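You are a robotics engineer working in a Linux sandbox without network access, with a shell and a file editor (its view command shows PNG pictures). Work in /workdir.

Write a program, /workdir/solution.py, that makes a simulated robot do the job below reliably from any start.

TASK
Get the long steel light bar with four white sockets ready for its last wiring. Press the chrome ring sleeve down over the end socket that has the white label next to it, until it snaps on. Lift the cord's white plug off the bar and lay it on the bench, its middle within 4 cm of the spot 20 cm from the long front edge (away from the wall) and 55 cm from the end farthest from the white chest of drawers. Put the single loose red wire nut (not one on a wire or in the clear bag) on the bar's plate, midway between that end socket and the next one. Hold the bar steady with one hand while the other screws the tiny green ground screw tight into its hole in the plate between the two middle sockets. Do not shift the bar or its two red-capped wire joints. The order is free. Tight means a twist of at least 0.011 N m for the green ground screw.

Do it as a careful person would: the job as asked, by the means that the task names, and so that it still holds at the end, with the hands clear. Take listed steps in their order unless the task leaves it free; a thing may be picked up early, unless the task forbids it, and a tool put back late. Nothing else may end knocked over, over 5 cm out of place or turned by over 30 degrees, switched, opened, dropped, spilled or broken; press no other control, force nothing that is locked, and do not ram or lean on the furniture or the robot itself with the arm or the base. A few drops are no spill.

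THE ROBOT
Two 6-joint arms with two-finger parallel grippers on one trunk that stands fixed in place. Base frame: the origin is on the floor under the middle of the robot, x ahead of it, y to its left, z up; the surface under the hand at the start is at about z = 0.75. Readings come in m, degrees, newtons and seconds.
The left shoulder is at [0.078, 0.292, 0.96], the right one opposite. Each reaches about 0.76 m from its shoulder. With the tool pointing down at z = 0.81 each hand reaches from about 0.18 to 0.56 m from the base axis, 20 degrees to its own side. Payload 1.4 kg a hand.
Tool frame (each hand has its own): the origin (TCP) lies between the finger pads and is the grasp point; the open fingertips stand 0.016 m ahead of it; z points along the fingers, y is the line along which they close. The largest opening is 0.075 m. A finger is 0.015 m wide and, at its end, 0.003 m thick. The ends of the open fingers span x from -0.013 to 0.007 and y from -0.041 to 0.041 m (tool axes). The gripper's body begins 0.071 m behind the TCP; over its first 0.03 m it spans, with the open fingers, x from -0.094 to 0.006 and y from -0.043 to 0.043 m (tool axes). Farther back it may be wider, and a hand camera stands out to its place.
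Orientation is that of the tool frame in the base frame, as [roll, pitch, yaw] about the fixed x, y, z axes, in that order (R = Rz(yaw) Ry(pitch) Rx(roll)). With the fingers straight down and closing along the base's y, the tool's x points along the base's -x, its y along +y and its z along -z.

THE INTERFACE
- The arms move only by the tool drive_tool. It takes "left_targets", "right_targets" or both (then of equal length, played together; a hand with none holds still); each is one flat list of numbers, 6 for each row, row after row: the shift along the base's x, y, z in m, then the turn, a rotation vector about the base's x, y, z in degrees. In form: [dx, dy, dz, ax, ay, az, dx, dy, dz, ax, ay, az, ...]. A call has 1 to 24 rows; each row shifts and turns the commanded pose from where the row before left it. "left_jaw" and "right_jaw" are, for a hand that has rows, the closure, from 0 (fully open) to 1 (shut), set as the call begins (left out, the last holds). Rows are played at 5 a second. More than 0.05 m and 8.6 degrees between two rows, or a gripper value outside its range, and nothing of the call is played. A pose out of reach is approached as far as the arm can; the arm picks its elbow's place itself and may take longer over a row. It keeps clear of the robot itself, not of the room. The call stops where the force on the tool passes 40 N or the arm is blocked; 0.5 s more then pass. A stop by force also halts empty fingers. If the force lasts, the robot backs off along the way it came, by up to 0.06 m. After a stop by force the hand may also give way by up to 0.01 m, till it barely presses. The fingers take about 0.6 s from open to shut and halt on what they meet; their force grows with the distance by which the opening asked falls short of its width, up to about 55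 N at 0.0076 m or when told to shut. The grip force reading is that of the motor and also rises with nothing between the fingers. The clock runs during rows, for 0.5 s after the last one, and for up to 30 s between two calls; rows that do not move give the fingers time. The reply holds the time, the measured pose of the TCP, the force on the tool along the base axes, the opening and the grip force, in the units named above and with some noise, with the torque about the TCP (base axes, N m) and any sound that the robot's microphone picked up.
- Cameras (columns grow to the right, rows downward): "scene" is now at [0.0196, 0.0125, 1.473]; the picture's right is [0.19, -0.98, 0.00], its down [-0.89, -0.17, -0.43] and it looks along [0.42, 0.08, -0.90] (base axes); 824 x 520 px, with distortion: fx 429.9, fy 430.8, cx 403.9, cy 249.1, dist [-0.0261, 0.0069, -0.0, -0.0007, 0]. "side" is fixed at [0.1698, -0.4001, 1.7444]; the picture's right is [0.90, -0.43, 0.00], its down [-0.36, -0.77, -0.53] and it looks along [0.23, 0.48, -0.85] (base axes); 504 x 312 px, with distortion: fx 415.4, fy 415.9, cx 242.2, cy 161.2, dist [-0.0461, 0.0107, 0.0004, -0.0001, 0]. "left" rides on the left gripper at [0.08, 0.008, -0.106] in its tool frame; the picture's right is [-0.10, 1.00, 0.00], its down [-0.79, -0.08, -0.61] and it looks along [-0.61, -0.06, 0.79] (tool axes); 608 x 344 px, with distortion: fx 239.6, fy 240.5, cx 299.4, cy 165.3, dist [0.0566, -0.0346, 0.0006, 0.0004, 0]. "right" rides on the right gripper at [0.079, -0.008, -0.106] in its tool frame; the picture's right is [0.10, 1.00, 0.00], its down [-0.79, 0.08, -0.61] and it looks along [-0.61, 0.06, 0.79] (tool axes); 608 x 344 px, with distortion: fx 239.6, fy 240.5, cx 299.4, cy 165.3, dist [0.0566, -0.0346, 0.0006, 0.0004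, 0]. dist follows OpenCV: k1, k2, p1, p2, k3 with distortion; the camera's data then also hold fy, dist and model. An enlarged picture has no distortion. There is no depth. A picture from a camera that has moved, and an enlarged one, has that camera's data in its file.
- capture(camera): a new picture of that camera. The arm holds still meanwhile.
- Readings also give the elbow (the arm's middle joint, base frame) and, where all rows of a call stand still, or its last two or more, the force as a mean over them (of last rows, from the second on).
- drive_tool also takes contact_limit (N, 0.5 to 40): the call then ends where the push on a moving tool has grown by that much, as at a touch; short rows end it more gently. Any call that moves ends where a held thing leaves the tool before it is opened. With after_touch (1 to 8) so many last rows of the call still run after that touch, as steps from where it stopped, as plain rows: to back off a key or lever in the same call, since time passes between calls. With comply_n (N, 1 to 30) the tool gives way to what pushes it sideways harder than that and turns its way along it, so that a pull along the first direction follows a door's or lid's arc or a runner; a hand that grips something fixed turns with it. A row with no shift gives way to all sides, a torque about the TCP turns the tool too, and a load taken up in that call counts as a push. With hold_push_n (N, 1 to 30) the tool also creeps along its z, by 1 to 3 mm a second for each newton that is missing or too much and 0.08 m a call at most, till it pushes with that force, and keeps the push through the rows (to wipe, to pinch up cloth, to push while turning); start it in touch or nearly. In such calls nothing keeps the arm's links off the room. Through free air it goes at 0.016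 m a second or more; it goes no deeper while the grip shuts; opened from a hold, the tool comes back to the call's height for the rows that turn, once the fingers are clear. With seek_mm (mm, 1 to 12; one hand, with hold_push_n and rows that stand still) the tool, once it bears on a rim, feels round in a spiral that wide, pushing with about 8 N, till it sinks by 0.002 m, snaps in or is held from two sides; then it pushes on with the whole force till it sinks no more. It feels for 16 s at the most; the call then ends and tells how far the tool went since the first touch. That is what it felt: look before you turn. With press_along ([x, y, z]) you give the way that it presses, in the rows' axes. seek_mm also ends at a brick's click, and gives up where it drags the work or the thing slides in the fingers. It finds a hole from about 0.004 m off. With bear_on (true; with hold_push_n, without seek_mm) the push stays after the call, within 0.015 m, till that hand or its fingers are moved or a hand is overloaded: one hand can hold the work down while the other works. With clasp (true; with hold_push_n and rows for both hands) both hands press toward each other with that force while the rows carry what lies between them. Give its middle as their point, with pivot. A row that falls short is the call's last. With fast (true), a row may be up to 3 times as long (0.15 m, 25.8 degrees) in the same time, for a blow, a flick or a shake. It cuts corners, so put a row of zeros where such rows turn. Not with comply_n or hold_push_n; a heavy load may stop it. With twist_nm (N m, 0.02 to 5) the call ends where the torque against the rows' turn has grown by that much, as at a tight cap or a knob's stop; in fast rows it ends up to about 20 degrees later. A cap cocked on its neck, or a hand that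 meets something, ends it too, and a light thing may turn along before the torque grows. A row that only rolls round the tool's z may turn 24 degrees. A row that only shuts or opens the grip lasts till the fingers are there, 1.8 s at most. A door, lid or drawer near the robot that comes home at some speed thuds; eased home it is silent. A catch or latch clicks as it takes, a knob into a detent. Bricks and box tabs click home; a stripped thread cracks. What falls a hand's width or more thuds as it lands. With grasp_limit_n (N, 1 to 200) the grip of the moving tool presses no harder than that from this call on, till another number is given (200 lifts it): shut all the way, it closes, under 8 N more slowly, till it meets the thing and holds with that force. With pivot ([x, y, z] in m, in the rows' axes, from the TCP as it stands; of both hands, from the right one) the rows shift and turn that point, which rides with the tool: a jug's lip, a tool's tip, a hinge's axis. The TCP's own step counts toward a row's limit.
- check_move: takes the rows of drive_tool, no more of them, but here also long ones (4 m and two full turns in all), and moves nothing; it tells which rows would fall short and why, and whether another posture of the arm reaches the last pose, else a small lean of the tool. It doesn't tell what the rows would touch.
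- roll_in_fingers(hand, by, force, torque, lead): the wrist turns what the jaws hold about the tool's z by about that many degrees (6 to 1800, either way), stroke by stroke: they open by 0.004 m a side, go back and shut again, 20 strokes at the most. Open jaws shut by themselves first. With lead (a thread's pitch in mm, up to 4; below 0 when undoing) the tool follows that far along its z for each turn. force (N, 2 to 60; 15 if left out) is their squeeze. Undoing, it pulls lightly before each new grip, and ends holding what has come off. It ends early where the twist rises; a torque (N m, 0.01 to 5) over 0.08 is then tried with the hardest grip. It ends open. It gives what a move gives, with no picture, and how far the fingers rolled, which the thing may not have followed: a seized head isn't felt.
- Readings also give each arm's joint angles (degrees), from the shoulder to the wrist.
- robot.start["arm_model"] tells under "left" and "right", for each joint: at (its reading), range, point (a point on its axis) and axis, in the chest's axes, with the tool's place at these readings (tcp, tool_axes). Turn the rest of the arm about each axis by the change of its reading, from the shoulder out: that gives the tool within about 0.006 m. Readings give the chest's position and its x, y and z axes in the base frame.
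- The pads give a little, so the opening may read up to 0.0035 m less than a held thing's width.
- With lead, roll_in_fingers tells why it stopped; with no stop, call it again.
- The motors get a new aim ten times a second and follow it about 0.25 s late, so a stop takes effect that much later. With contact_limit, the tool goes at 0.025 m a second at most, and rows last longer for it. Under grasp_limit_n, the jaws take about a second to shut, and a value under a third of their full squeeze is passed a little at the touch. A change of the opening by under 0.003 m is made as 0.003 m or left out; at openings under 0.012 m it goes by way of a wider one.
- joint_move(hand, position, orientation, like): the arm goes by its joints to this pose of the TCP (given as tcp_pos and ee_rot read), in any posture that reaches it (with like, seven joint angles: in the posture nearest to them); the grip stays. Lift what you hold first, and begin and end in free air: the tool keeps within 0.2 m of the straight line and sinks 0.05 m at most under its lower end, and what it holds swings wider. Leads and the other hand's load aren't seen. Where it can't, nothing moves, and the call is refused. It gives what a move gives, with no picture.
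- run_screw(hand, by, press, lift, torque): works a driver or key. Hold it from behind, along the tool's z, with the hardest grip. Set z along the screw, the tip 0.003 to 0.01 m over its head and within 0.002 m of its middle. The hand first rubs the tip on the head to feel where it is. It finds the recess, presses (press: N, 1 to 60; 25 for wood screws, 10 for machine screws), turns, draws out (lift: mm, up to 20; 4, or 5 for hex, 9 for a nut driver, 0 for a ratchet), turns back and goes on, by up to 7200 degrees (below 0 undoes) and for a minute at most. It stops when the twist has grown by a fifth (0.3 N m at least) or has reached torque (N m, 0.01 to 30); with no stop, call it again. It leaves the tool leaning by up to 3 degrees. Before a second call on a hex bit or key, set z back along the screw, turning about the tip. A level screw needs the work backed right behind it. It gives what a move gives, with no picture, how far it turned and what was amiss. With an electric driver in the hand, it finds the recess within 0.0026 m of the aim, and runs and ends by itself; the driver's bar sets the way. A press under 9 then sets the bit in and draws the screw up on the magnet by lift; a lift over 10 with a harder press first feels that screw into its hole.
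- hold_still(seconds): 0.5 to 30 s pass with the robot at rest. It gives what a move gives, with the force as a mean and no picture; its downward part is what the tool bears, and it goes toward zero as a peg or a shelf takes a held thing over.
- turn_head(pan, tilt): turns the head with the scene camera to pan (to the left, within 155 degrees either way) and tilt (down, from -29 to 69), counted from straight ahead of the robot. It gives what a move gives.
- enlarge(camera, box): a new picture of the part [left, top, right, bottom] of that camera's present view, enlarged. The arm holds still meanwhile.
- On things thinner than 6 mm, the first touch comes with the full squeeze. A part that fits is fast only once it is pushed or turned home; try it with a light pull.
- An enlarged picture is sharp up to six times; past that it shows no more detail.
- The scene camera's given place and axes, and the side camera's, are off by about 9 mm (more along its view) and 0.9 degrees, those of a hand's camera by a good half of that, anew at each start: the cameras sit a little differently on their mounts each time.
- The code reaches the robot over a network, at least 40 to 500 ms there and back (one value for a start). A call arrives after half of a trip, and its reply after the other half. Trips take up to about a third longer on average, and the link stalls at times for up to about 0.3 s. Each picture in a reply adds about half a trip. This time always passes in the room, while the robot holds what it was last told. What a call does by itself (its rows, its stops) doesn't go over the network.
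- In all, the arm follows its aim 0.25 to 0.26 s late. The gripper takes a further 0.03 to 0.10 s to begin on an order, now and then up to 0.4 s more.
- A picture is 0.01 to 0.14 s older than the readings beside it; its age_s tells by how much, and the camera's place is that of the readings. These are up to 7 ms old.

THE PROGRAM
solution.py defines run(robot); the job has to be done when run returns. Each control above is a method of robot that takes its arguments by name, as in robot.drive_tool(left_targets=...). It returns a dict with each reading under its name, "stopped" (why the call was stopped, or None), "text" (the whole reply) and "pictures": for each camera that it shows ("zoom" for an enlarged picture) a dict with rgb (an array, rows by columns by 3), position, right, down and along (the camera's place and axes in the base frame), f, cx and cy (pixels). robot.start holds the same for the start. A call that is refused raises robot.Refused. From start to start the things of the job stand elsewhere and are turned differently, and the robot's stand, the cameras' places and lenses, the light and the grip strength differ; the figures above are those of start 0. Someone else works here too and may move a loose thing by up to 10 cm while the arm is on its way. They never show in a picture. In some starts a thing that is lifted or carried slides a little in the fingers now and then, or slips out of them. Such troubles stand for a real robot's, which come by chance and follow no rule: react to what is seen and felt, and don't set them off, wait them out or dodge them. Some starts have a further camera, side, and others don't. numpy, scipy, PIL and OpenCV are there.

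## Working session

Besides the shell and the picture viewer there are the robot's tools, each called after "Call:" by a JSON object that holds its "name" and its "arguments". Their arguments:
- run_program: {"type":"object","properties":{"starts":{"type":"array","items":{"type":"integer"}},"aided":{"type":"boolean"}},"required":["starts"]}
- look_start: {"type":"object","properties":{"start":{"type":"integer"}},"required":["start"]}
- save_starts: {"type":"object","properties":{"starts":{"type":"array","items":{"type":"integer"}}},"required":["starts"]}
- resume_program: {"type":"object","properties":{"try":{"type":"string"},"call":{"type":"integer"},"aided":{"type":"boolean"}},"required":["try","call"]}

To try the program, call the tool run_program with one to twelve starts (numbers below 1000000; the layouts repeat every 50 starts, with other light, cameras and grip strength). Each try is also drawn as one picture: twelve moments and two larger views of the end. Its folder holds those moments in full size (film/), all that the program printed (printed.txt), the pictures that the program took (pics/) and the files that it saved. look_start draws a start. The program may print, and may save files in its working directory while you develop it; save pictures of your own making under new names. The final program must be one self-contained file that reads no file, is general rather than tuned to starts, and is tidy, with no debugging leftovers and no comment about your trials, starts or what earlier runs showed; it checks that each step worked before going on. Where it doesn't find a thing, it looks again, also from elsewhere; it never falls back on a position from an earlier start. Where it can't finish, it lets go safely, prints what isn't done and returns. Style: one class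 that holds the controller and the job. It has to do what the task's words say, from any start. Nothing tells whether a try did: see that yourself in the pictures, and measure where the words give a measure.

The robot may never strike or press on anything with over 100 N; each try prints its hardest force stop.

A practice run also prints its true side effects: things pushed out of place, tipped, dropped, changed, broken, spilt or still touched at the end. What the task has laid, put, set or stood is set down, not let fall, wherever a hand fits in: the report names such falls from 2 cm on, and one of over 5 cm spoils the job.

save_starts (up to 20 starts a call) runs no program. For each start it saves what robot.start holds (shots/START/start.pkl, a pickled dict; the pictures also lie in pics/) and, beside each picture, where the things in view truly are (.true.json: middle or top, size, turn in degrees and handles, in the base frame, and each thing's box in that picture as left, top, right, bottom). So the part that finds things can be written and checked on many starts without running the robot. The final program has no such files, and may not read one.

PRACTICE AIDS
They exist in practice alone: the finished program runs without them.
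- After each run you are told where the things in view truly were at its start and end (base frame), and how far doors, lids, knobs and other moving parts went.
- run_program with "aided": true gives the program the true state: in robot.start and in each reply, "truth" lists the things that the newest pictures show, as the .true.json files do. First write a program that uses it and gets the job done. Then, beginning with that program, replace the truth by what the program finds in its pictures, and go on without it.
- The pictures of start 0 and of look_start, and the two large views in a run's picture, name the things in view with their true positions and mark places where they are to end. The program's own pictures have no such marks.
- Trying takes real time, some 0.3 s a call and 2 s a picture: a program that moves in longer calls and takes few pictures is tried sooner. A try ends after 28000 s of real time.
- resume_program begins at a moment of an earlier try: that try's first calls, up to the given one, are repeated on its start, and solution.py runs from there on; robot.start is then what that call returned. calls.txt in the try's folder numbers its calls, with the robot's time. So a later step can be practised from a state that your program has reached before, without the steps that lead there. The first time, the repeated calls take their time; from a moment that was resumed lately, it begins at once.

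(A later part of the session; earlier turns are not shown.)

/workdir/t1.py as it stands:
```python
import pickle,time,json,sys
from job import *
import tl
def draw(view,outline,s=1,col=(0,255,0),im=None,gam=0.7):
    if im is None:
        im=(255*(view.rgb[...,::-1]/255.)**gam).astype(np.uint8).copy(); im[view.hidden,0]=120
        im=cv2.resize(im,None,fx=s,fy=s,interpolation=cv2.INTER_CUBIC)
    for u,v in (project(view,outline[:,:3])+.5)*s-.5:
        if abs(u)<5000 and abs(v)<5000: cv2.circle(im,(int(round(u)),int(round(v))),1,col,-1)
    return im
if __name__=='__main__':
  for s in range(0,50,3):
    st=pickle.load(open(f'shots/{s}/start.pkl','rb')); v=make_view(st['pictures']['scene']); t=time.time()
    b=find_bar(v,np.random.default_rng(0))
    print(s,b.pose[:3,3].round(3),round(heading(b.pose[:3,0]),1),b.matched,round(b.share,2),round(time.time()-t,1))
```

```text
truly, at the start (base frame, m): fourth lampholder middle [0.529, -0.147, 0.767], turned to 0.0 degrees (shut -2.0, open 2.0); extension cord plug middle [0.506, -0.038, 0.76], turned -121.0 degrees; bench top top [0.46, -0.11, 0.75], turned -90.0 degrees; spare wire nut middle [0.373, -0.14, 0.762], turned 7.0 degrees; light bar last gap top [0.514, -0.076, 0.752], turned -84.0 degrees; vanity light bar middle [0.507, 0.069, 0.76], turned -84.0 degrees; wire nut middle [0.428, 0.068, 0.757], turned -127.0 degrees; wire nut middle [0.418, 0.044, 0.757], turned -152.0 degrees; second lampholder middle [0.499, 0.142, 0.767], turned to 0.0 degrees (shut -2.0, open 2.0); neutral cord tail middle [0.431, -0.015, 0.753]; live cord tail middle [0.447, 0.001, 0.753]; white lead middle [0.494, 0.016, 0.78]; black lead middle [0.501, 0.012, 0.784]; split cord end middle [0.438, -0.062, 0.752], turned -90.0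 degrees; extension cord middle [0.442, -0.062, 0.754]; third lampholder middle [0.514, -0.003, 0.767], turned to 0.0 degrees (shut -2.0, open 2.0)
truly, at the end (base frame, m): fourth lampholder middle [0.528, -0.147, 0.767], turned to -0.1 degrees (shut -2.0, open 2.0); extension cord plug middle [0.303, 0.198, 0.758], turned 150.0 degrees; bench top top [0.46, -0.11, 0.75], turned -90.0 degrees; spare wire nut middle [0.52, -0.076, 0.764], turned 4.0 degrees; light bar last gap top [0.513, -0.075, 0.752], turned -84.0 degrees; vanity light bar middle [0.506, 0.07, 0.76], turned -84.0 degrees; globe bulb middle [0.473, 0.451, 0.791], turned -92.0 degrees; blister pack lid middle [0.509, 0.421, 0.812], turned -2.0 degrees; globe bulb middle [0.509, 0.391, 0.791], turned 88.0 degrees; bulb blister pack middle [0.509, 0.421, 0.771], turned -2.0 degrees; first lampholder middle [0.484, 0.286, 0.767], turned to -0.0 degrees (shut -2.0, open 2.0); plug-in lampholder middle [0.49, -0.645, 0.803], turned -90.0 degrees; battery cap middle [0.574, -0.527, 0.759], turned 99.0 degrees; outlet tester middle [0.578, -0.441, 0.763], turned -107.0 degrees; voltage pen middle [0.585, -0.6, 0.759], turned 99.0 degrees; desk lamp arm middle [0.657, 0.374, 1.119], turned to -0.0 degrees (shut 0.0, open 40.0)
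truly, parts that move: fourth lampholder turns from -2 (shut) to 2 (open) degrees: 0 at the start, -0.1 to 0 on the way, -0.1 at the end; second lampholder turns from -2 (shut) to 2 (open) degrees: 0 at the start, 0 to 0 on the way, -0 at the end; third lampholder turns from -2 (shut) to 2 (open) degrees: 0 at the start, 0 to 0 on the way, -0 at the end; first lampholder turns from -2 (shut) to 2 (open) degrees: 0 at the start, 0 to 0 on the way, -0 at the end; reset button slides from 0 (shut) to 3 (open) mm: -0 at the start, -0 to -0 on the way, -0 at the end; test button slides from 0 (shut) to 3 (open) mm: -0 at the start, -0 to -0 on the way, -0 at the end; desk lamp arm turns from 0 (shut) to 40 (open) degrees: -0 at the start, -0 to -0 on the way, -0 at the end
< lay_plug @5-37 False 130s
< lay_plug @37-69 False 122s
< lay_plug @69-76 True 22s
< screw_in @91-408 True 1067s
< drive_screw @76-414 True 1115s
< press_sleeve @414-484 True 151s
< place_nut @484-524 False 89s
< place_nut @524-534 True 15s
robot time 1164.2 calls 534

start 18: the program ran to its end; ended at 1069 s after 541 calls; force stops 0; side effects: none; picture: runs/048_start18/film.png
truly, at the start (base frame, m): fourth lampholder middle [0.529, -0.097, 0.767], turned to 0.0 degrees (shut -2.0, open 2.0); extension cord plug middle [0.506, 0.012, 0.76], turned -121.0 degrees; bench top top [0.46, -0.06, 0.75], turned -90.0 degrees; spare wire nut middle [0.344, -0.078, 0.762], turned 91.0 degrees; light bar last gap top [0.514, -0.026, 0.752], turned -84.0 degrees; vanity light bar middle [0.507, 0.12, 0.76], turned -84.0 degrees; plug-in lampholder middle [0.49, -0.595, 0.803], turned -90.0 degrees; reset button middle [0.48, -0.634, 0.792], slid to -0.0 (shut 0.0, open 0.003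); power block switch middle [0.49, -0.692, 0.794], turned to -12.0 degrees (shut -12.0, open 12.0); battery cap middle [0.575, -0.477, 0.759], turned 99.0 degrees; voltage pen middle [0.585, -0.55, 0.759], turned 99.0 degrees; wire nut middle [0.418, 0.095, 0.757], turned -152.0 degrees; wire nut middle [0.428, 0.118, 0.757], turned -127.0 degrees; outlet tester middle [0.578, -0.391, 0.763], turned -107.0 degrees; dimmer knob middle [0.49, -0.763, 0.797], turned to 135.0 degrees (shut -135.0, open 135.0); neutral cord tail middle [0.431, 0.035, 0.753]
truly, at the end (base frame, m): fourth lampholder middle [0.53, -0.097, 0.767], turned to 0.0 degrees (shut -2.0, open 2.0); extension cord plug middle [0.311, 0.231, 0.758], turned 155.0 degrees; bench top top [0.46, -0.06, 0.75], turned -90.0 degrees; spare wire nut middle [0.522, -0.026, 0.764], turned 85.0 degrees; light bar last gap top [0.515, -0.025, 0.752], turned -84.0 degrees; vanity light bar middle [0.508, 0.12, 0.76], turned -84.0 degrees; globe bulb middle [0.473, 0.501, 0.791], turned -92.0 degrees; blister pack lid middle [0.509, 0.471, 0.812], turned -2.0 degrees; globe bulb middle [0.509, 0.441, 0.791], turned 88.0 degrees; bulb blister pack middle [0.509, 0.471, 0.771], turned -2.0 degrees; first lampholder middle [0.487, 0.336, 0.767], turned to 0.0 degrees (shut -2.0, open 2.0); plug-in lampholder middle [0.49, -0.595, 0.803], turned -90.0 degrees; battery cap middle [0.575, -0.477, 0.759], turned 99.0 degrees; outlet tester middle [0.578, -0.391, 0.763], turned -107.0 degrees; power block switch middle [0.49, -0.692, 0.794], turned to -12.0 degrees (shut -12.0, open 12.0); voltage pen middle [0.585, -0.55, 0.759], turned 99.0 degrees
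truly, parts that move: fourth lampholder turns from -2 (shut) to 2 (open) degrees: 0 at the start, 0 to 0 on the way, 0 at the end; reset button slides from 0 (shut) to 3 (open) mm: -0 at the start, -0 to -0 on the way, -0 at the end; power block switch turns from -12 (shut) to 12 (open) degrees: -12 at the start, -12 to -12 on the way, -12 at the end; dimmer knob turns from -135 (shut) to 135 (open) degrees: 135 at the start, 135 to 135 on the way, 135 at the end; first lampholder turns from -2 (shut) to 2 (open) degrees: 0 at the start, 0 to 0 on the way, 0 at the end; second lampholder turns from -2 (shut) to 2 (open) degrees: 0 at the start, 0 to 0 on the way, 0 at the end; third lampholder turns from -2 (shut) to 2 (open) degrees: 0 at the start, 0 to 0 on the way, 0 at the end
< lay_plug @10-44 False 121s
< lay_plug @44-79 False 113s
< lay_plug @79-86 True 23s
< screw_in @104-428 True 1000s
< drive_screw @86-434 True 1050s
< press_sleeve @434-496 True 131s
< place_nut @496-532 False 72s
< place_nut @532-541 True 15s
robot time 1069.0 calls 541

start 19: the program ran to its end; ended at 1204 s after 595 calls; force stops 0; side effects: none; picture: runs/048_start19/film.png
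truly, at the start (base frame, m): fourth lampholder middle [0.529, -0.147, 0.767], turned to 0.0 degrees (shut -2.0, open 2.0); extension cord plug middle [0.506, -0.038, 0.76], turned -121.0 degrees; bench top top [0.46, -0.11, 0.75], turned -90.0 degrees; spare wire nut middle [0.34, -0.156, 0.762], turned 39.0 degrees; light bar last gap top [0.514, -0.076, 0.752], turned -84.0 degrees; vanity light bar middle [0.507, 0.069, 0.76], turned -84.0 degrees; wire nut middle [0.428, 0.068, 0.757], turned -127.0 degrees; wire nut middle [0.418, 0.044, 0.757], turned -152.0 degrees; split cord end middle [0.438, -0.062, 0.752], turned -90.0 degrees; extension cord middle [0.442, -0.062, 0.754]; second lampholder middle [0.499, 0.142, 0.767], turned to 0.0 degrees (shut -2.0, open 2.0); neutral cord tail middle [0.431, -0.015, 0.753]; white lead middle [0.494, 0.016, 0.78]; black lead middle [0.501, 0.012, 0.784]; live cord tail middle [0.447, 0.001, 0.753]; first lampholder middle [0.485, 0.286, 0.767], turned to 0.0 degrees (shut -2.0, open 2.0)
truly, at the end (base frame, m): fourth lampholder middle [0.529, -0.146, 0.767], turned to -0.0 degrees (shut -2.0, open 2.0); extension cord plug middle [0.304, 0.199, 0.758], turned 148.0 degrees; bench top top [0.46, -0.11, 0.75], turned -90.0 degrees; spare wire nut middle [0.516, -0.076, 0.764], turned 48.0 degrees; light bar last gap top [0.513, -0.075, 0.752], turned -84.0 degrees; vanity light bar middle [0.506, 0.07, 0.76], turned -84.0 degrees; globe bulb middle [0.473, 0.451, 0.791], turned -92.0 degrees; blister pack lid middle [0.509, 0.421, 0.812], turned -2.0 degrees; globe bulb middle [0.509, 0.391, 0.791], turned 88.0 degrees; bulb blister pack middle [0.509, 0.421, 0.771], turned -2.0 degrees; first lampholder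 middle [0.483, 0.286, 0.767], turned to -0.0 degrees (shut -2.0, open 2.0); outlet tester middle [0.578, -0.441, 0.763], turned -107.0 degrees; battery cap middle [0.574, -0.527, 0.759], turned 99.0 degrees; voltage pen middle [0.585, -0.6, 0.759], turned 99.0 degrees; desk lamp arm middle [0.659, 0.374, 1.119], turned to -0.1 degrees (shut 0.0, open 40.0); desk lamp swivel middle [0.676, 0.502, 1.062], turned to 2.0 degrees (shut -60.0, open 60.0)
truly, parts that move: fourth lampholder turns from -2 (shut) to 2 (open) degrees: 0 at the start, 0 to 0 on the way, -0 at the end; second lampholder turns from -2 (shut) to 2 (open) degrees: 0 at the start, 0 to 0 on the way, -0 at the end; first lampholder turns from -2 (shut) to 2 (open) degrees: 0 at the start, 0 to 0 on the way, -0 at the end; reset button slides from 0 (shut) to 3 (open) mm: -0 at the start, -0 to -0 on the way, -0 at the end; third lampholder turns from -2 (shut) to 2 (open) degrees: 0 at the start, 0 to 0 on the way, -0 at the end; desk lamp arm turns from 0 (shut) to 40 (open) degrees: -0 at the start, -0.1 to -0 on the way, -0.1 at the end; desk lamp swivel turns from -60 (shut) to 60 (open) degrees: 2 at the start, 2 to 2 on the way, 2 at the end
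< lay_plug @5-41 False 134s
< lay_plug @41-73 False 129s
< lay_plug @73-80 True 39s
< screw_in @95-482 True 1224s
< drive_screw @80-488 True 1273s
< press_sleeve @488-550 True 127s
< place_nut @550-588 False 72s
< place_nut @588-595 True 10s
robot time 1203.1 calls 595

start 20: the program ran to its end; ended at 1070 s after 518 calls; force stops 0; side effects: none; picture: runs/048_start20/film.png
truly, at the start (base frame, m): fourth lampholder middle [0.529, -0.147, 0.767], turned to 0.0 degrees (shut -2.0, open 2.0); extension cord plug middle [0.506, -0.038, 0.76], turned -121.0 degrees; bench top top [0.46, -0.11, 0.75], turned -90.0 degrees; spare wire nut middle [0.352, -0.126, 0.762], turned -9.0 degrees; light bar last gap top [0.514, -0.076, 0.752], turned -84.0 degrees; vanity light bar middle [0.507, 0.069, 0.76], turned -84.0 degrees; plug-in lampholder middle [0.49, -0.645, 0.803], turned -90.0 degrees; wire nut middle [0.428, 0.068, 0.757], turned -127.0 degrees; wire nut middle [0.418, 0.044, 0.757], turned -152.0 degrees; black wire splice middle [0.437, 0.062, 0.757], turned -127.0 degrees; white wire splice middle [0.423, 0.035, 0.757], turned -152.0 degrees; reset button middle [0.48, -0.684, 0.792], slid to -0.0 (shut 0.0, open 0.003); second lampholder middle [0.499, 0.142, 0.767], turned to 0.0 degrees (shut -2.0, open 2.0); live cord tail middle [0.447, 0.001, 0.753]; white lead middle [0.494, 0.016, 0.78]; neutral cord tail middle [0.431, -0.015, 0.753]
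truly, at the end (base frame, m): fourth lampholder middle [0.527, -0.148, 0.767], turned to 0.0 degrees (shut -2.0, open 2.0); extension cord plug middle [0.309, 0.193, 0.758], turned 148.0 degrees; bench top top [0.46, -0.11, 0.75], turned -90.0 degrees; spare wire nut middle [0.518, -0.077, 0.764], turned -12.0 degrees; light bar last gap top [0.512, -0.076, 0.752], turned -85.0 degrees; vanity light bar middle [0.506, 0.069, 0.76], turned -85.0 degrees; globe bulb middle [0.473, 0.451, 0.791], turned -92.0 degrees; blister pack lid middle [0.509, 0.421, 0.812], turned -2.0 degrees; globe bulb middle [0.509, 0.391, 0.791], turned 88.0 degrees; bulb blister pack middle [0.509, 0.421, 0.771], turned -2.0 degrees; first lampholder middle [0.486, 0.285, 0.767], turned to 0.0 degrees (shut -2.0, open 2.0); plug-in lampholder middle [0.49, -0.645, 0.803], turned -90.0 degrees; outlet tester middle [0.578, -0.441, 0.763], turned -107.0 degrees; battery cap middle [0.574, -0.527, 0.759], turned 99.0 degrees; desk lamp swivel middle [0.676, 0.502, 1.062], turned to 0.3 degrees (shut -60.0, open 60.0); voltage pen middle [0.585, -0.6, 0.759], turned 99.0 degrees
truly, parts that move: fourth lampholder turns from -2 (shut) to 2 (open) degrees: 0 at the start, 0 to 0 on the way, 0 at the end; reset button slides from 0 (shut) to 3 (open) mm: -0 at the start, -0 to -0 on the way, -0 at the end; second lampholder turns from -2 (shut) to 2 (open) degrees: 0 at the start, 0 to 0 on the way, 0 at the end; power block switch turns from -12 (shut) to 12 (open) degrees: -12 at the start, -12 to -12 on the way, -12 at the end; first lampholder turns from -2 (shut) to 2 (open) degrees: 0 at the start, 0 to 0 on the way, 0 at the end; third lampholder turns from -2 (shut) to 2 (open) degrees: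 0 at the start, 0 to 0 on the way, 0 at the end; desk lamp arm turns from 0 (shut) to 40 (open) degrees: -0.1 at the start, -0.1 to -0.1 on the way, -0.1 at the end; desk lamp swivel turns from -60 (shut) to 60 (open) degrees: 0.3 at the start, 0.3 to 0.3 on the way, 0.3 at the end
< lay_plug @5-37 False 127s
< lay_plug @37-68 False 112s
< lay_plug @68-76 True 25s
< screw_in @100-398 True 952s
< drive_screw @76-404 True 1011s
< press_sleeve @404-464 True 122s
< place_nut @464-510 False 92s
< place_nut @510-518 True 13s
robot time 1069.6 calls 518

start 21: the program ran to its end; ended at 1029 s after 531 calls; force stops 0; side effects: none; picture: runs/048_start21/film.png
truly, at the start (base frame, m): fourth lampholder middle [0.529, -0.147, 0.767], turned to 0.0 degrees (shut -2.0, open 2.0); extension cord plug middle [0.506, -0.038, 0.76], turned -121.0 degrees; bench top top [0.46, -0.11, 0.75], turned -90.0 degrees; spare wire nut middle [0.304, -0.092, 0.762], turned -152.0 degrees; light bar last gap top [0.514, -0.076, 0.752], turned -84.0 degrees; vanity light bar middle [0.507, 0.069, 0.76], turned -84.0 degrees; plug-in lampholder middle [0.49, -0.645, 0.803], turned -90.0 degrees; wire nut middle [0.428, 0.068, 0.757], turned -127.0 degrees; wire nut middle [0.418, 0.044, 0.757], turned -152.0 degrees; reset button middle [0.48, -0.684, 0.792], slid to -0.0 (shut 0.0, open 0.003); second lampholder middle [0.499, 0.142, 0.767], turned to 0.0 degrees (shut -2.0, open 2.0); neutral cord tail middle [0.431, -0.015, 0.753]; white lead middle [0.494, 0.016, 0.78]; live cord tail middle [0.447, 0.001, 0.753]; black lead middle [0.501, 0.012, 0.784]; power block switch middle [0.49, -0.742, 0.794], turned to -12.0 degrees (shut -12.0, open 12.0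)
truly, at the end (base frame, m): fourth lampholder middle [0.53, -0.146, 0.767], turned to -0.1 degrees (shut -2.0, open 2.0); extension cord plug middle [0.307, 0.195, 0.758], turned 150.0 degrees; bench top top [0.46, -0.11, 0.75], turned -90.0 degrees; spare wire nut middle [0.519, -0.076, 0.764], turned -166.0 degrees; light bar last gap top [0.514, -0.075, 0.752], turned -84.0 degrees; vanity light bar middle [0.508, 0.07, 0.76], turned -84.0 degrees; globe bulb middle [0.473, 0.451, 0.791], turned -92.0 degrees; blister pack lid middle [0.509, 0.421, 0.812], turned -2.0 degrees; globe bulb middle [0.509, 0.391, 0.791], turned 88.0 degrees; bulb blister pack middle [0.509, 0.421, 0.771], turned -2.0 degrees; first lampholder middle [0.486, 0.287, 0.767], turned to -0.0 degrees (shut -2.0, open 2.0); plug-in lampholder middle [0.49, -0.645, 0.803], turned -90.0 degrees; outlet tester middle [0.578, -0.441, 0.763], turned -107.0 degrees; battery cap middle [0.574, -0.527, 0.759], turned 99.0 degrees; voltage pen middle [0.585, -0.6, 0.759], turned 99.0 degrees; desk lamp swivel middle [0.676, 0.502, 1.062], turned to 1.2 degrees (shut -60.0, open 60.0)
truly, parts that move: fourth lampholder turns from -2 (shut) to 2 (open) degrees: 0 at the start, -0.1 to 0 on the way, -0.1 at the end; reset button slides from 0 (shut) to 3 (open) mm: -0 at the start, -0 to -0 on the way, -0 at the end; second lampholder turns from -2 (shut) to 2 (open) degrees: 0 at the start, 0 to 0 on the way, -0 at the end; power block switch turns from -12 (shut) to 12 (open) degrees: -12 at the start, -12 to -12 on the way, -12 at the end; first lampholder turns from -2 (shut) to 2 (open) degrees: 0 at the start, 0 to 0 on the way, -0 at the end; third lampholder turns from -2 (shut) to 2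 (open) degrees: 0 at the start, 0 to 0 on the way, -0 at the end; desk lamp arm turns from 0 (shut) to 40 (open) degrees: -0 at the start, -0 to -0 on the way, -0 at the end; desk lamp swivel turns from -60 (shut) to 60 (open) degrees: 1.2 at the start, 1.2 to 1.2 on the way, 1.2 at the end
< lay_plug @5-41 False 143s
< lay_plug @41-77 False 140s
< lay_plug @77-86 True 26s
< screw_in @103-423 True 932s
< drive_screw @86-429 True 983s
< press_sleeve @429-491 True 127s
< place_nut @491-524 False 59s
< place_nut @524-531 True 12s
robot time 1028.8 calls 531

start 22: the program ran to its end; ended at 1233 s after 513 calls; force stops 0; side effects: none; picture: runs/048_start22/film.png
truly, at the start (base frame, m): fourth lampholder middle [0.529, -0.147, 0.767], turned to 0.0 degrees (shut -2.0, open 2.0); extension cord plug middle [0.506, -0.038, 0.76], turned -121.0 degrees; bench top top [0.46, -0.11, 0.75], turned -90.0 degrees; spare wire nut middle [0.355, -0.128, 0.762], turned -50.0 degrees; light bar last gap top [0.514, -0.076, 0.752], turned -84.0 degrees; vanity light bar middle [0.507, 0.07, 0.76], turned -84.0 degrees; wire nut middle [0.418, 0.045, 0.757], turned -152.0 degrees; white wire splice middle [0.423, 0.035, 0.757], turned -152.0 degrees; wire nut middle [0.428, 0.068, 0.757], turned -127.0 degrees; black wire splice middle [0.437, 0.062, 0.757], turned -127.0 degrees; neutral cord tail middle [0.431, -0.015, 0.753]; live cord tail middle [0.447, 0.001, 0.753]; white lead middle [0.494, 0.016, 0.78]; black lead middle [0.501, 0.012, 0.784]; split cord end middle [0.438, -0.062, 0.752], turned -90.0 degrees; extension cord middle [0.442, -0.062, 0.754]
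truly, at the end (base frame, m): fourth lampholder middle [0.528, -0.147, 0.767], turned to -0.1 degrees (shut -2.0, open 2.0); extension cord plug middle [0.308, 0.193, 0.758], turned 150.0 degrees; bench top top [0.46, -0.11, 0.75], turned -90.0 degrees; spare wire nut middle [0.522, -0.075, 0.764], turned -54.0 degrees; light bar last gap top [0.513, -0.076, 0.752], turned -84.0 degrees; vanity light bar middle [0.506, 0.069, 0.76], turned -84.0 degrees; globe bulb middle [0.473, 0.451, 0.791], turned -92.0 degrees; blister pack lid middle [0.509, 0.421, 0.812], turned -2.0 degrees; globe bulb middle [0.509, 0.391, 0.791], turned 88.0 degrees; bulb blister pack middle [0.509, 0.421, 0.771], turned -2.0 degrees; first lampholder middle [0.484, 0.286, 0.767], turned to -0.0 degrees (shut -2.0, open 2.0); plug-in lampholder middle [0.49, -0.645, 0.803], turned -90.0 degrees; outlet tester middle [0.578, -0.441, 0.763], turned -107.0 degrees; battery cap middle [0.575, -0.527, 0.759], turned 99.0 degrees; reset button middle [0.48, -0.684, 0.792], slid to -0.0 (shut 0.0, open 0.003); voltage pen middle [0.585, -0.6, 0.759], turned 99.0 degrees
truly, parts that move: fourth lampholder turns from -2 (shut) to 2 (open) degrees: 0 at the start, -0.1 to 0 on the way, -0.1 at the end; first lampholder turns from -2 (shut) to 2 (open) degrees: 0 at the start, 0 to 0 on the way, -0 at the end; reset button slides from 0 (shut) to 3 (open) mm: -0 at the start, -0 to -0 on the way, -0 at the end; desk lamp swivel turns from -60 (shut) to 60 (open) degrees: 0 at the start, 0 to 0 on the way, 0 at the end; desk lamp arm turns from 0 (shut) to 40 (open) degrees: -0 at the start, -0 to -0 on the way, -0 at the end; second lampholder turns from -2 (shut) to 2 (open) degrees: 0 at the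 start, 0 to 0 on the way, -0 at the end; third lampholder turns from -2 (shut) to 2 (open) degrees: 0 at the start, 0 to 0 on the way, -0 at the end; power block switch turns from -12 (shut) to 12 (open) degrees: -12 at the start, -12 to -12 on the way, -12 at the end
< lay_plug @5-37 False 151s
< lay_plug @37-74 False 159s
< lay_plug @74-82 True 31s
< screw_in @97-406 True 1083s
< drive_screw @82-412 True 1133s
< press_sleeve @412-473 True 136s
< place_nut @473-503 False 65s
< place_nut @503-513 True 14s
robot time 1231.8 calls 513

start 24: the program ran to its end; ended at 1160 s after 495 calls; force stops 0; side effects: none; picture: runs/048_start24/film.png
truly, at the start (base frame, m): fourth lampholder middle [0.529, -0.097, 0.767], turned to 0.0 degrees (shut -2.0, open 2.0); extension cord plug middle [0.506, 0.012, 0.76], turned -121.0 degrees; bench top top [0.46, -0.06, 0.75], turned -90.0 degrees; spare wire nut middle [0.346, -0.075, 0.762], turned -104.0 degrees; light bar last gap top [0.514, -0.026, 0.752], turned -84.0 degrees; vanity light bar middle [0.507, 0.119, 0.76], turned -84.0 degrees; wire nut middle [0.428, 0.118, 0.757], turned -127.0 degrees; wire nut middle [0.418, 0.094, 0.757], turned -152.0 degrees; black wire splice middle [0.437, 0.112, 0.757], turned -127.0 degrees; white wire splice middle [0.423, 0.085, 0.757], turned -152.0 degrees; second lampholder middle [0.499, 0.192, 0.767], turned to 0.0 degrees (shut -2.0, open 2.0); white lead middle [0.494, 0.066, 0.78]; black lead middle [0.501, 0.062, 0.784]; live cord tail middle [0.447, 0.051, 0.753]; neutral cord tail middle [0.431, 0.035, 0.753]; split cord end middle [0.438, -0.012, 0.752], turned -90.0 degrees
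truly, at the end (base frame, m): fourth lampholder middle [0.528, -0.097, 0.767], turned to 0.0 degrees (shut -2.0, open 2.0); extension cord plug middle [0.299, 0.245, 0.758], turned 160.0 degrees; bench top top [0.46, -0.06, 0.75], turned -90.0 degrees; spare wire nut middle [0.523, -0.023, 0.764], turned -120.0 degrees; light bar last gap top [0.513, -0.025, 0.752], turned -84.0 degrees; vanity light bar middle [0.507, 0.12, 0.76], turned -84.0 degrees; globe bulb middle [0.473, 0.501, 0.791], turned -92.0 degrees; blister pack lid middle [0.509, 0.471, 0.812], turned -2.0 degrees; globe bulb middle [0.509, 0.441, 0.791], turned 88.0 degrees; bulb blister pack middle [0.509, 0.471, 0.771], turned -2.0 degrees; first lampholder middle [0.486, 0.336, 0.767], turned to -0.0 degrees (shut -2.0, open 2.0); plug-in lampholder middle [0.49, -0.595, 0.803], turned -90.0 degrees; reset button middle [0.48, -0.634, 0.792], slid to -0.0 (shut 0.0, open 0.003); battery cap middle [0.574, -0.477, 0.759], turned 99.0 degrees; power block switch middle [0.49, -0.692, 0.794], turned to -12.0 degrees (shut -12.0, open 12.0); outlet tester middle [0.578, -0.391, 0.763], turned -107.0 degrees
truly, parts that move: fourth lampholder turns from -2 (shut) to 2 (open) degrees: 0 at the start, 0 to 0 on the way, 0 at the end; second lampholder turns from -2 (shut) to 2 (open) degrees: 0 at the start, 0 to 0 on the way, -0 at the end; first lampholder turns from -2 (shut) to 2 (open) degrees: 0 at the start, 0 to 0 on the way, -0 at the end; reset button slides from 0 (shut) to 3 (open) mm: -0 at the start, -0 to -0 on the way, -0 at the end; power block switch turns from -12 (shut) to 12 (open) degrees: -12 at the start, -12 to -12 on the way, -12 at the end; third lampholder turns from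 -2 (shut) to 2 (open) degrees: 0 at the start, 0 to 0 on the way, -0 at the end
< lay_plug @5-40 False 158s
< lay_plug @40-76 False 154s
< lay_plug @76-83 True 27s
< screw_in @98-384 True 972s
< drive_screw @83-389 True 1021s
< press_sleeve @389-450 True 141s
< place_nut @450-486 False 84s
< place_nut @486-495 True 13s
robot time 1159.1 calls 495

start 26: the program ran to its end; ended at 1032 s after 529 calls; force stops 0; side effects: none; picture: runs/048_start26/film.png
truly, at the start (base frame, m): fourth lampholder middle [0.529, -0.147, 0.767], turned to 0.0 degrees (shut -2.0, open 2.0); extension cord plug middle [0.506, -0.038, 0.76], turned -121.0 degrees; bench top top [0.46, -0.11, 0.75], turned -90.0 degrees; spare wire nut middle [0.359, -0.123, 0.762], turned -160.0 degrees; light bar last gap top [0.514, -0.076, 0.752], turned -84.0 degrees; vanity light bar middle [0.507, 0.069, 0.76], turned -84.0 degrees; wire nut middle [0.418, 0.044, 0.757], turned -152.0 degrees; wire nut middle [0.428, 0.068, 0.757], turned -127.0 degrees; neutral cord tail middle [0.431, -0.015, 0.753]; live cord tail middle [0.447, 0.001, 0.753]; white lead middle [0.494, 0.016, 0.78]; second lampholder middle [0.499, 0.142, 0.767], turned to 0.0 degrees (shut -2.0, open 2.0); black lead middle [0.501, 0.012, 0.784]; split cord end middle [0.438, -0.062, 0.752], turned -90.0 degrees; extension cord middle [0.442, -0.062, 0.754]; third lampholder middle [0.514, -0.003, 0.767], turned to 0.0 degrees (shut -2.0, open 2.0)
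truly, at the end (base frame, m): fourth lampholder middle [0.528, -0.147, 0.767], turned to -0.0 degrees (shut -2.0, open 2.0); extension cord plug middle [0.306, 0.195, 0.758], turned 149.0 degrees; bench top top [0.46, -0.11, 0.75], turned -90.0 degrees; spare wire nut middle [0.522, -0.073, 0.764], turned -169.0 degrees; light bar last gap top [0.513, -0.075, 0.752], turned -84.0 degrees; vanity light bar middle [0.507, 0.07, 0.76], turned -84.0 degrees; globe bulb middle [0.473, 0.451, 0.791], turned -92.0 degrees; blister pack lid middle [0.509, 0.421, 0.812], turned -2.0 degrees; globe bulb middle [0.509, 0.391, 0.791], turned 88.0 degrees; bulb blister pack middle [0.509, 0.421, 0.771], turned -2.0 degrees; first lampholder middle [0.486, 0.286, 0.767], turned to 0.0 degrees (shut -2.0, open 2.0); plug-in lampholder middle [0.49, -0.645, 0.803], turned -90.0 degrees; reset button middle [0.48, -0.684, 0.792], slid to -0.0 (shut 0.0, open 0.003); outlet tester middle [0.578, -0.441, 0.763], turned -107.0 degrees; battery cap middle [0.574, -0.527, 0.759], turned 99.0 degrees; voltage pen middle [0.585, -0.6, 0.759], turned 99.0 degrees
truly, parts that move: fourth lampholder turns from -2 (shut) to 2 (open) degrees: 0 at the start, 0 to 0 on the way, -0 at the end; second lampholder turns from -2 (shut) to 2 (open) degrees: 0 at the start, 0 to 0 on the way, 0 at the end; third lampholder turns from -2 (shut) to 2 (open) degrees: 0 at the start, 0 to 0 on the way, 0 at the end; first lampholder turns from -2 (shut) to 2 (open) degrees: 0 at the start, 0 to 0 on the way, 0 at the end; reset button slides from 0 (shut) to 3 (open) mm: -0 at the start, -0 to -0 on the way, -0 at the end; desk lamp arm turns from 0 (shut) to 40 (open) degrees: -0 at the start, -0 to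 -0 on the way, -0 at the end; desk lamp swivel turns from -60 (shut) to 60 (open) degrees: 0 at the start, 0 to 0 on the way, 0 at the end; power block switch turns from -12 (shut) to 12 (open) degrees: -12 at the start, -12 to -12 on the way, -12 at the end
< lay_plug @5-51 False 154s
< lay_plug @51-82 False 116s
< lay_plug @82-90 True 36s
< screw_in @107-409 True 986s
< drive_screw @90-415 True 1037s
< press_sleeve @415-484 True 130s
< place_nut @484-521 False 74s
< place_nut @521-529 True 14s
robot time 1031.9 calls 529

start 27: the program ran to its end; ended at 1049 s after 547 calls; force stops 0; side effects: none; picture: runs/048_start27/film.png
truly, at the start (base frame, m): fourth lampholder middle [0.529, -0.097, 0.767], turned to 0.0 degrees (shut -2.0, open 2.0); extension cord plug middle [0.506, 0.012, 0.76], turned -121.0 degrees; bench top top [0.46, -0.06, 0.75], turned -90.0 degrees; spare wire nut middle [0.326, -0.045, 0.762], turned -116.0 degrees; light bar last gap top [0.514, -0.026, 0.752], turned -84.0 degrees; vanity light bar middle [0.507, 0.119, 0.76], turned -84.0 degrees; wire nut middle [0.428, 0.118, 0.757], turned -127.0 degrees; wire nut middle [0.418, 0.094, 0.757], turned -152.0 degrees; black wire splice middle [0.437, 0.112, 0.757], turned -127.0 degrees; white wire splice middle [0.423, 0.085, 0.757], turned -152.0 degrees; second lampholder middle [0.499, 0.192, 0.767], turned to 0.0 degrees (shut -2.0, open 2.0); white lead middle [0.494, 0.066, 0.78]; split cord end middle [0.438, -0.012, 0.752], turned -90.0 degrees; extension cord middle [0.442, -0.012, 0.754]; black lead middle [0.501, 0.062, 0.784]; live cord tail middle [0.447, 0.051, 0.753]
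truly, at the end (base frame, m): fourth lampholder middle [0.529, -0.098, 0.767], turned to -0.0 degrees (shut -2.0, open 2.0); extension cord plug middle [0.302, 0.248, 0.758], turned 160.0 degrees; bench top top [0.46, -0.06, 0.75], turned -90.0 degrees; spare wire nut middle [0.524, -0.025, 0.764], turned -124.0 degrees; light bar last gap top [0.514, -0.026, 0.752], turned -84.0 degrees; vanity light bar middle [0.508, 0.119, 0.76], turned -84.0 degrees; globe bulb middle [0.473, 0.501, 0.791], turned -92.0 degrees; globe bulb middle [0.509, 0.441, 0.791], turned 88.0 degrees; blister pack lid middle [0.509, 0.471, 0.812], turned -2.0 degrees; bulb blister pack middle [0.509, 0.471, 0.771], turned -2.0 degrees; first lampholder middle [0.487, 0.335, 0.767], turned to 0.0 degrees (shut -2.0, open 2.0); plug-in lampholder middle [0.49, -0.595, 0.803], turned -90.0 degrees; battery cap middle [0.574, -0.477, 0.759], turned 99.0 degrees; outlet tester middle [0.578, -0.391, 0.763], turned -107.0 degrees; second lampholder middle [0.501, 0.191, 0.767], turned to 0.0 degrees (shut -2.0, open 2.0); voltage pen middle [0.585, -0.55, 0.759], turned 99.0 degrees
truly, parts that move: fourth lampholder turns from -2 (shut) to 2 (open) degrees: 0 at the start, 0 to 0 on the way, -0 at the end; second lampholder turns from -2 (shut) to 2 (open) degrees: 0 at the start, 0 to 0 on the way, 0 at the end; first lampholder turns from -2 (shut) to 2 (open) degrees: 0 at the start, 0 to 0 on the way, 0 at the end; third lampholder turns from -2 (shut) to 2 (open) degrees: 0 at the start, 0 to 0 on the way, 0 at the end; voltage pen button slides from 0 (shut) to 2 (open) mm: -0 at the start, -0 to -0 on the way, -0 at the end
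< lay_plug @5-38 False 126s
< lay_plug @38-73 False 135s
< lay_plug @73-80 True 41s
< screw_in @96-428 True 1023s
< drive_screw @80-433 True 1070s
< press_sleeve @433-491 True 123s
< place_nut @491-538 False 103s
< place_nut @538-547 True 15s
robot time 1048.6 calls 547
```

```bash
cd /workdir; ls; wc -l job.py dev.py whole.py; cat whole.py; ls runs | tail -30
```

```text
__pycache__
ba.py
ba2.pkl
ba2.py
ba7.pkl
barm.py
dev.py
dev_old.py
devlib.py
e1.py
e2.py
e3.py
e4.py
e5.py
e6.py
e7.py
ed.py
fiterr.py
heavy
job.py
job_v1.py
job_v2.py
job_v3.py
job_v4.py
ortho.py
pics
pl.py
res7.pkl
runs
shots
solution.py
start0
t1.py
t10.py
t11.py
t12.py
t13.py
t14.py
t15.py
t16.py
t17.py
t18.py
t19.py
t2.py
t20.py
t21.py
t22.py
t23.py
t3.py
t4.py
t5.py
t6.py
t7.py
t8.py
t9.py
tl.py
trk.py
v
whole.py
 1481 job.py
  134 dev.py
    4 whole.py
 1619 total
import sys; sys.path.insert(0,'/workdir')
from dev import *
def run(robot):
    j=Dev(robot); j.run(); say('robot time',j.now['time_s'],'calls',j.calls)
043_start13
043_start25
043_start7
043_start8
043_start9
044_start9
045_start9
046_start9
047_start10
047_start11
047_start17
047_start23
047_start31
047_start34
047_start40
047_start45
047_start46
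047_start8
048_start14
048_start15
048_start16
048_start18
048_start19
048_start20
048_start21
048_start22
048_start24
048_start26
048_start27
048_start45
```

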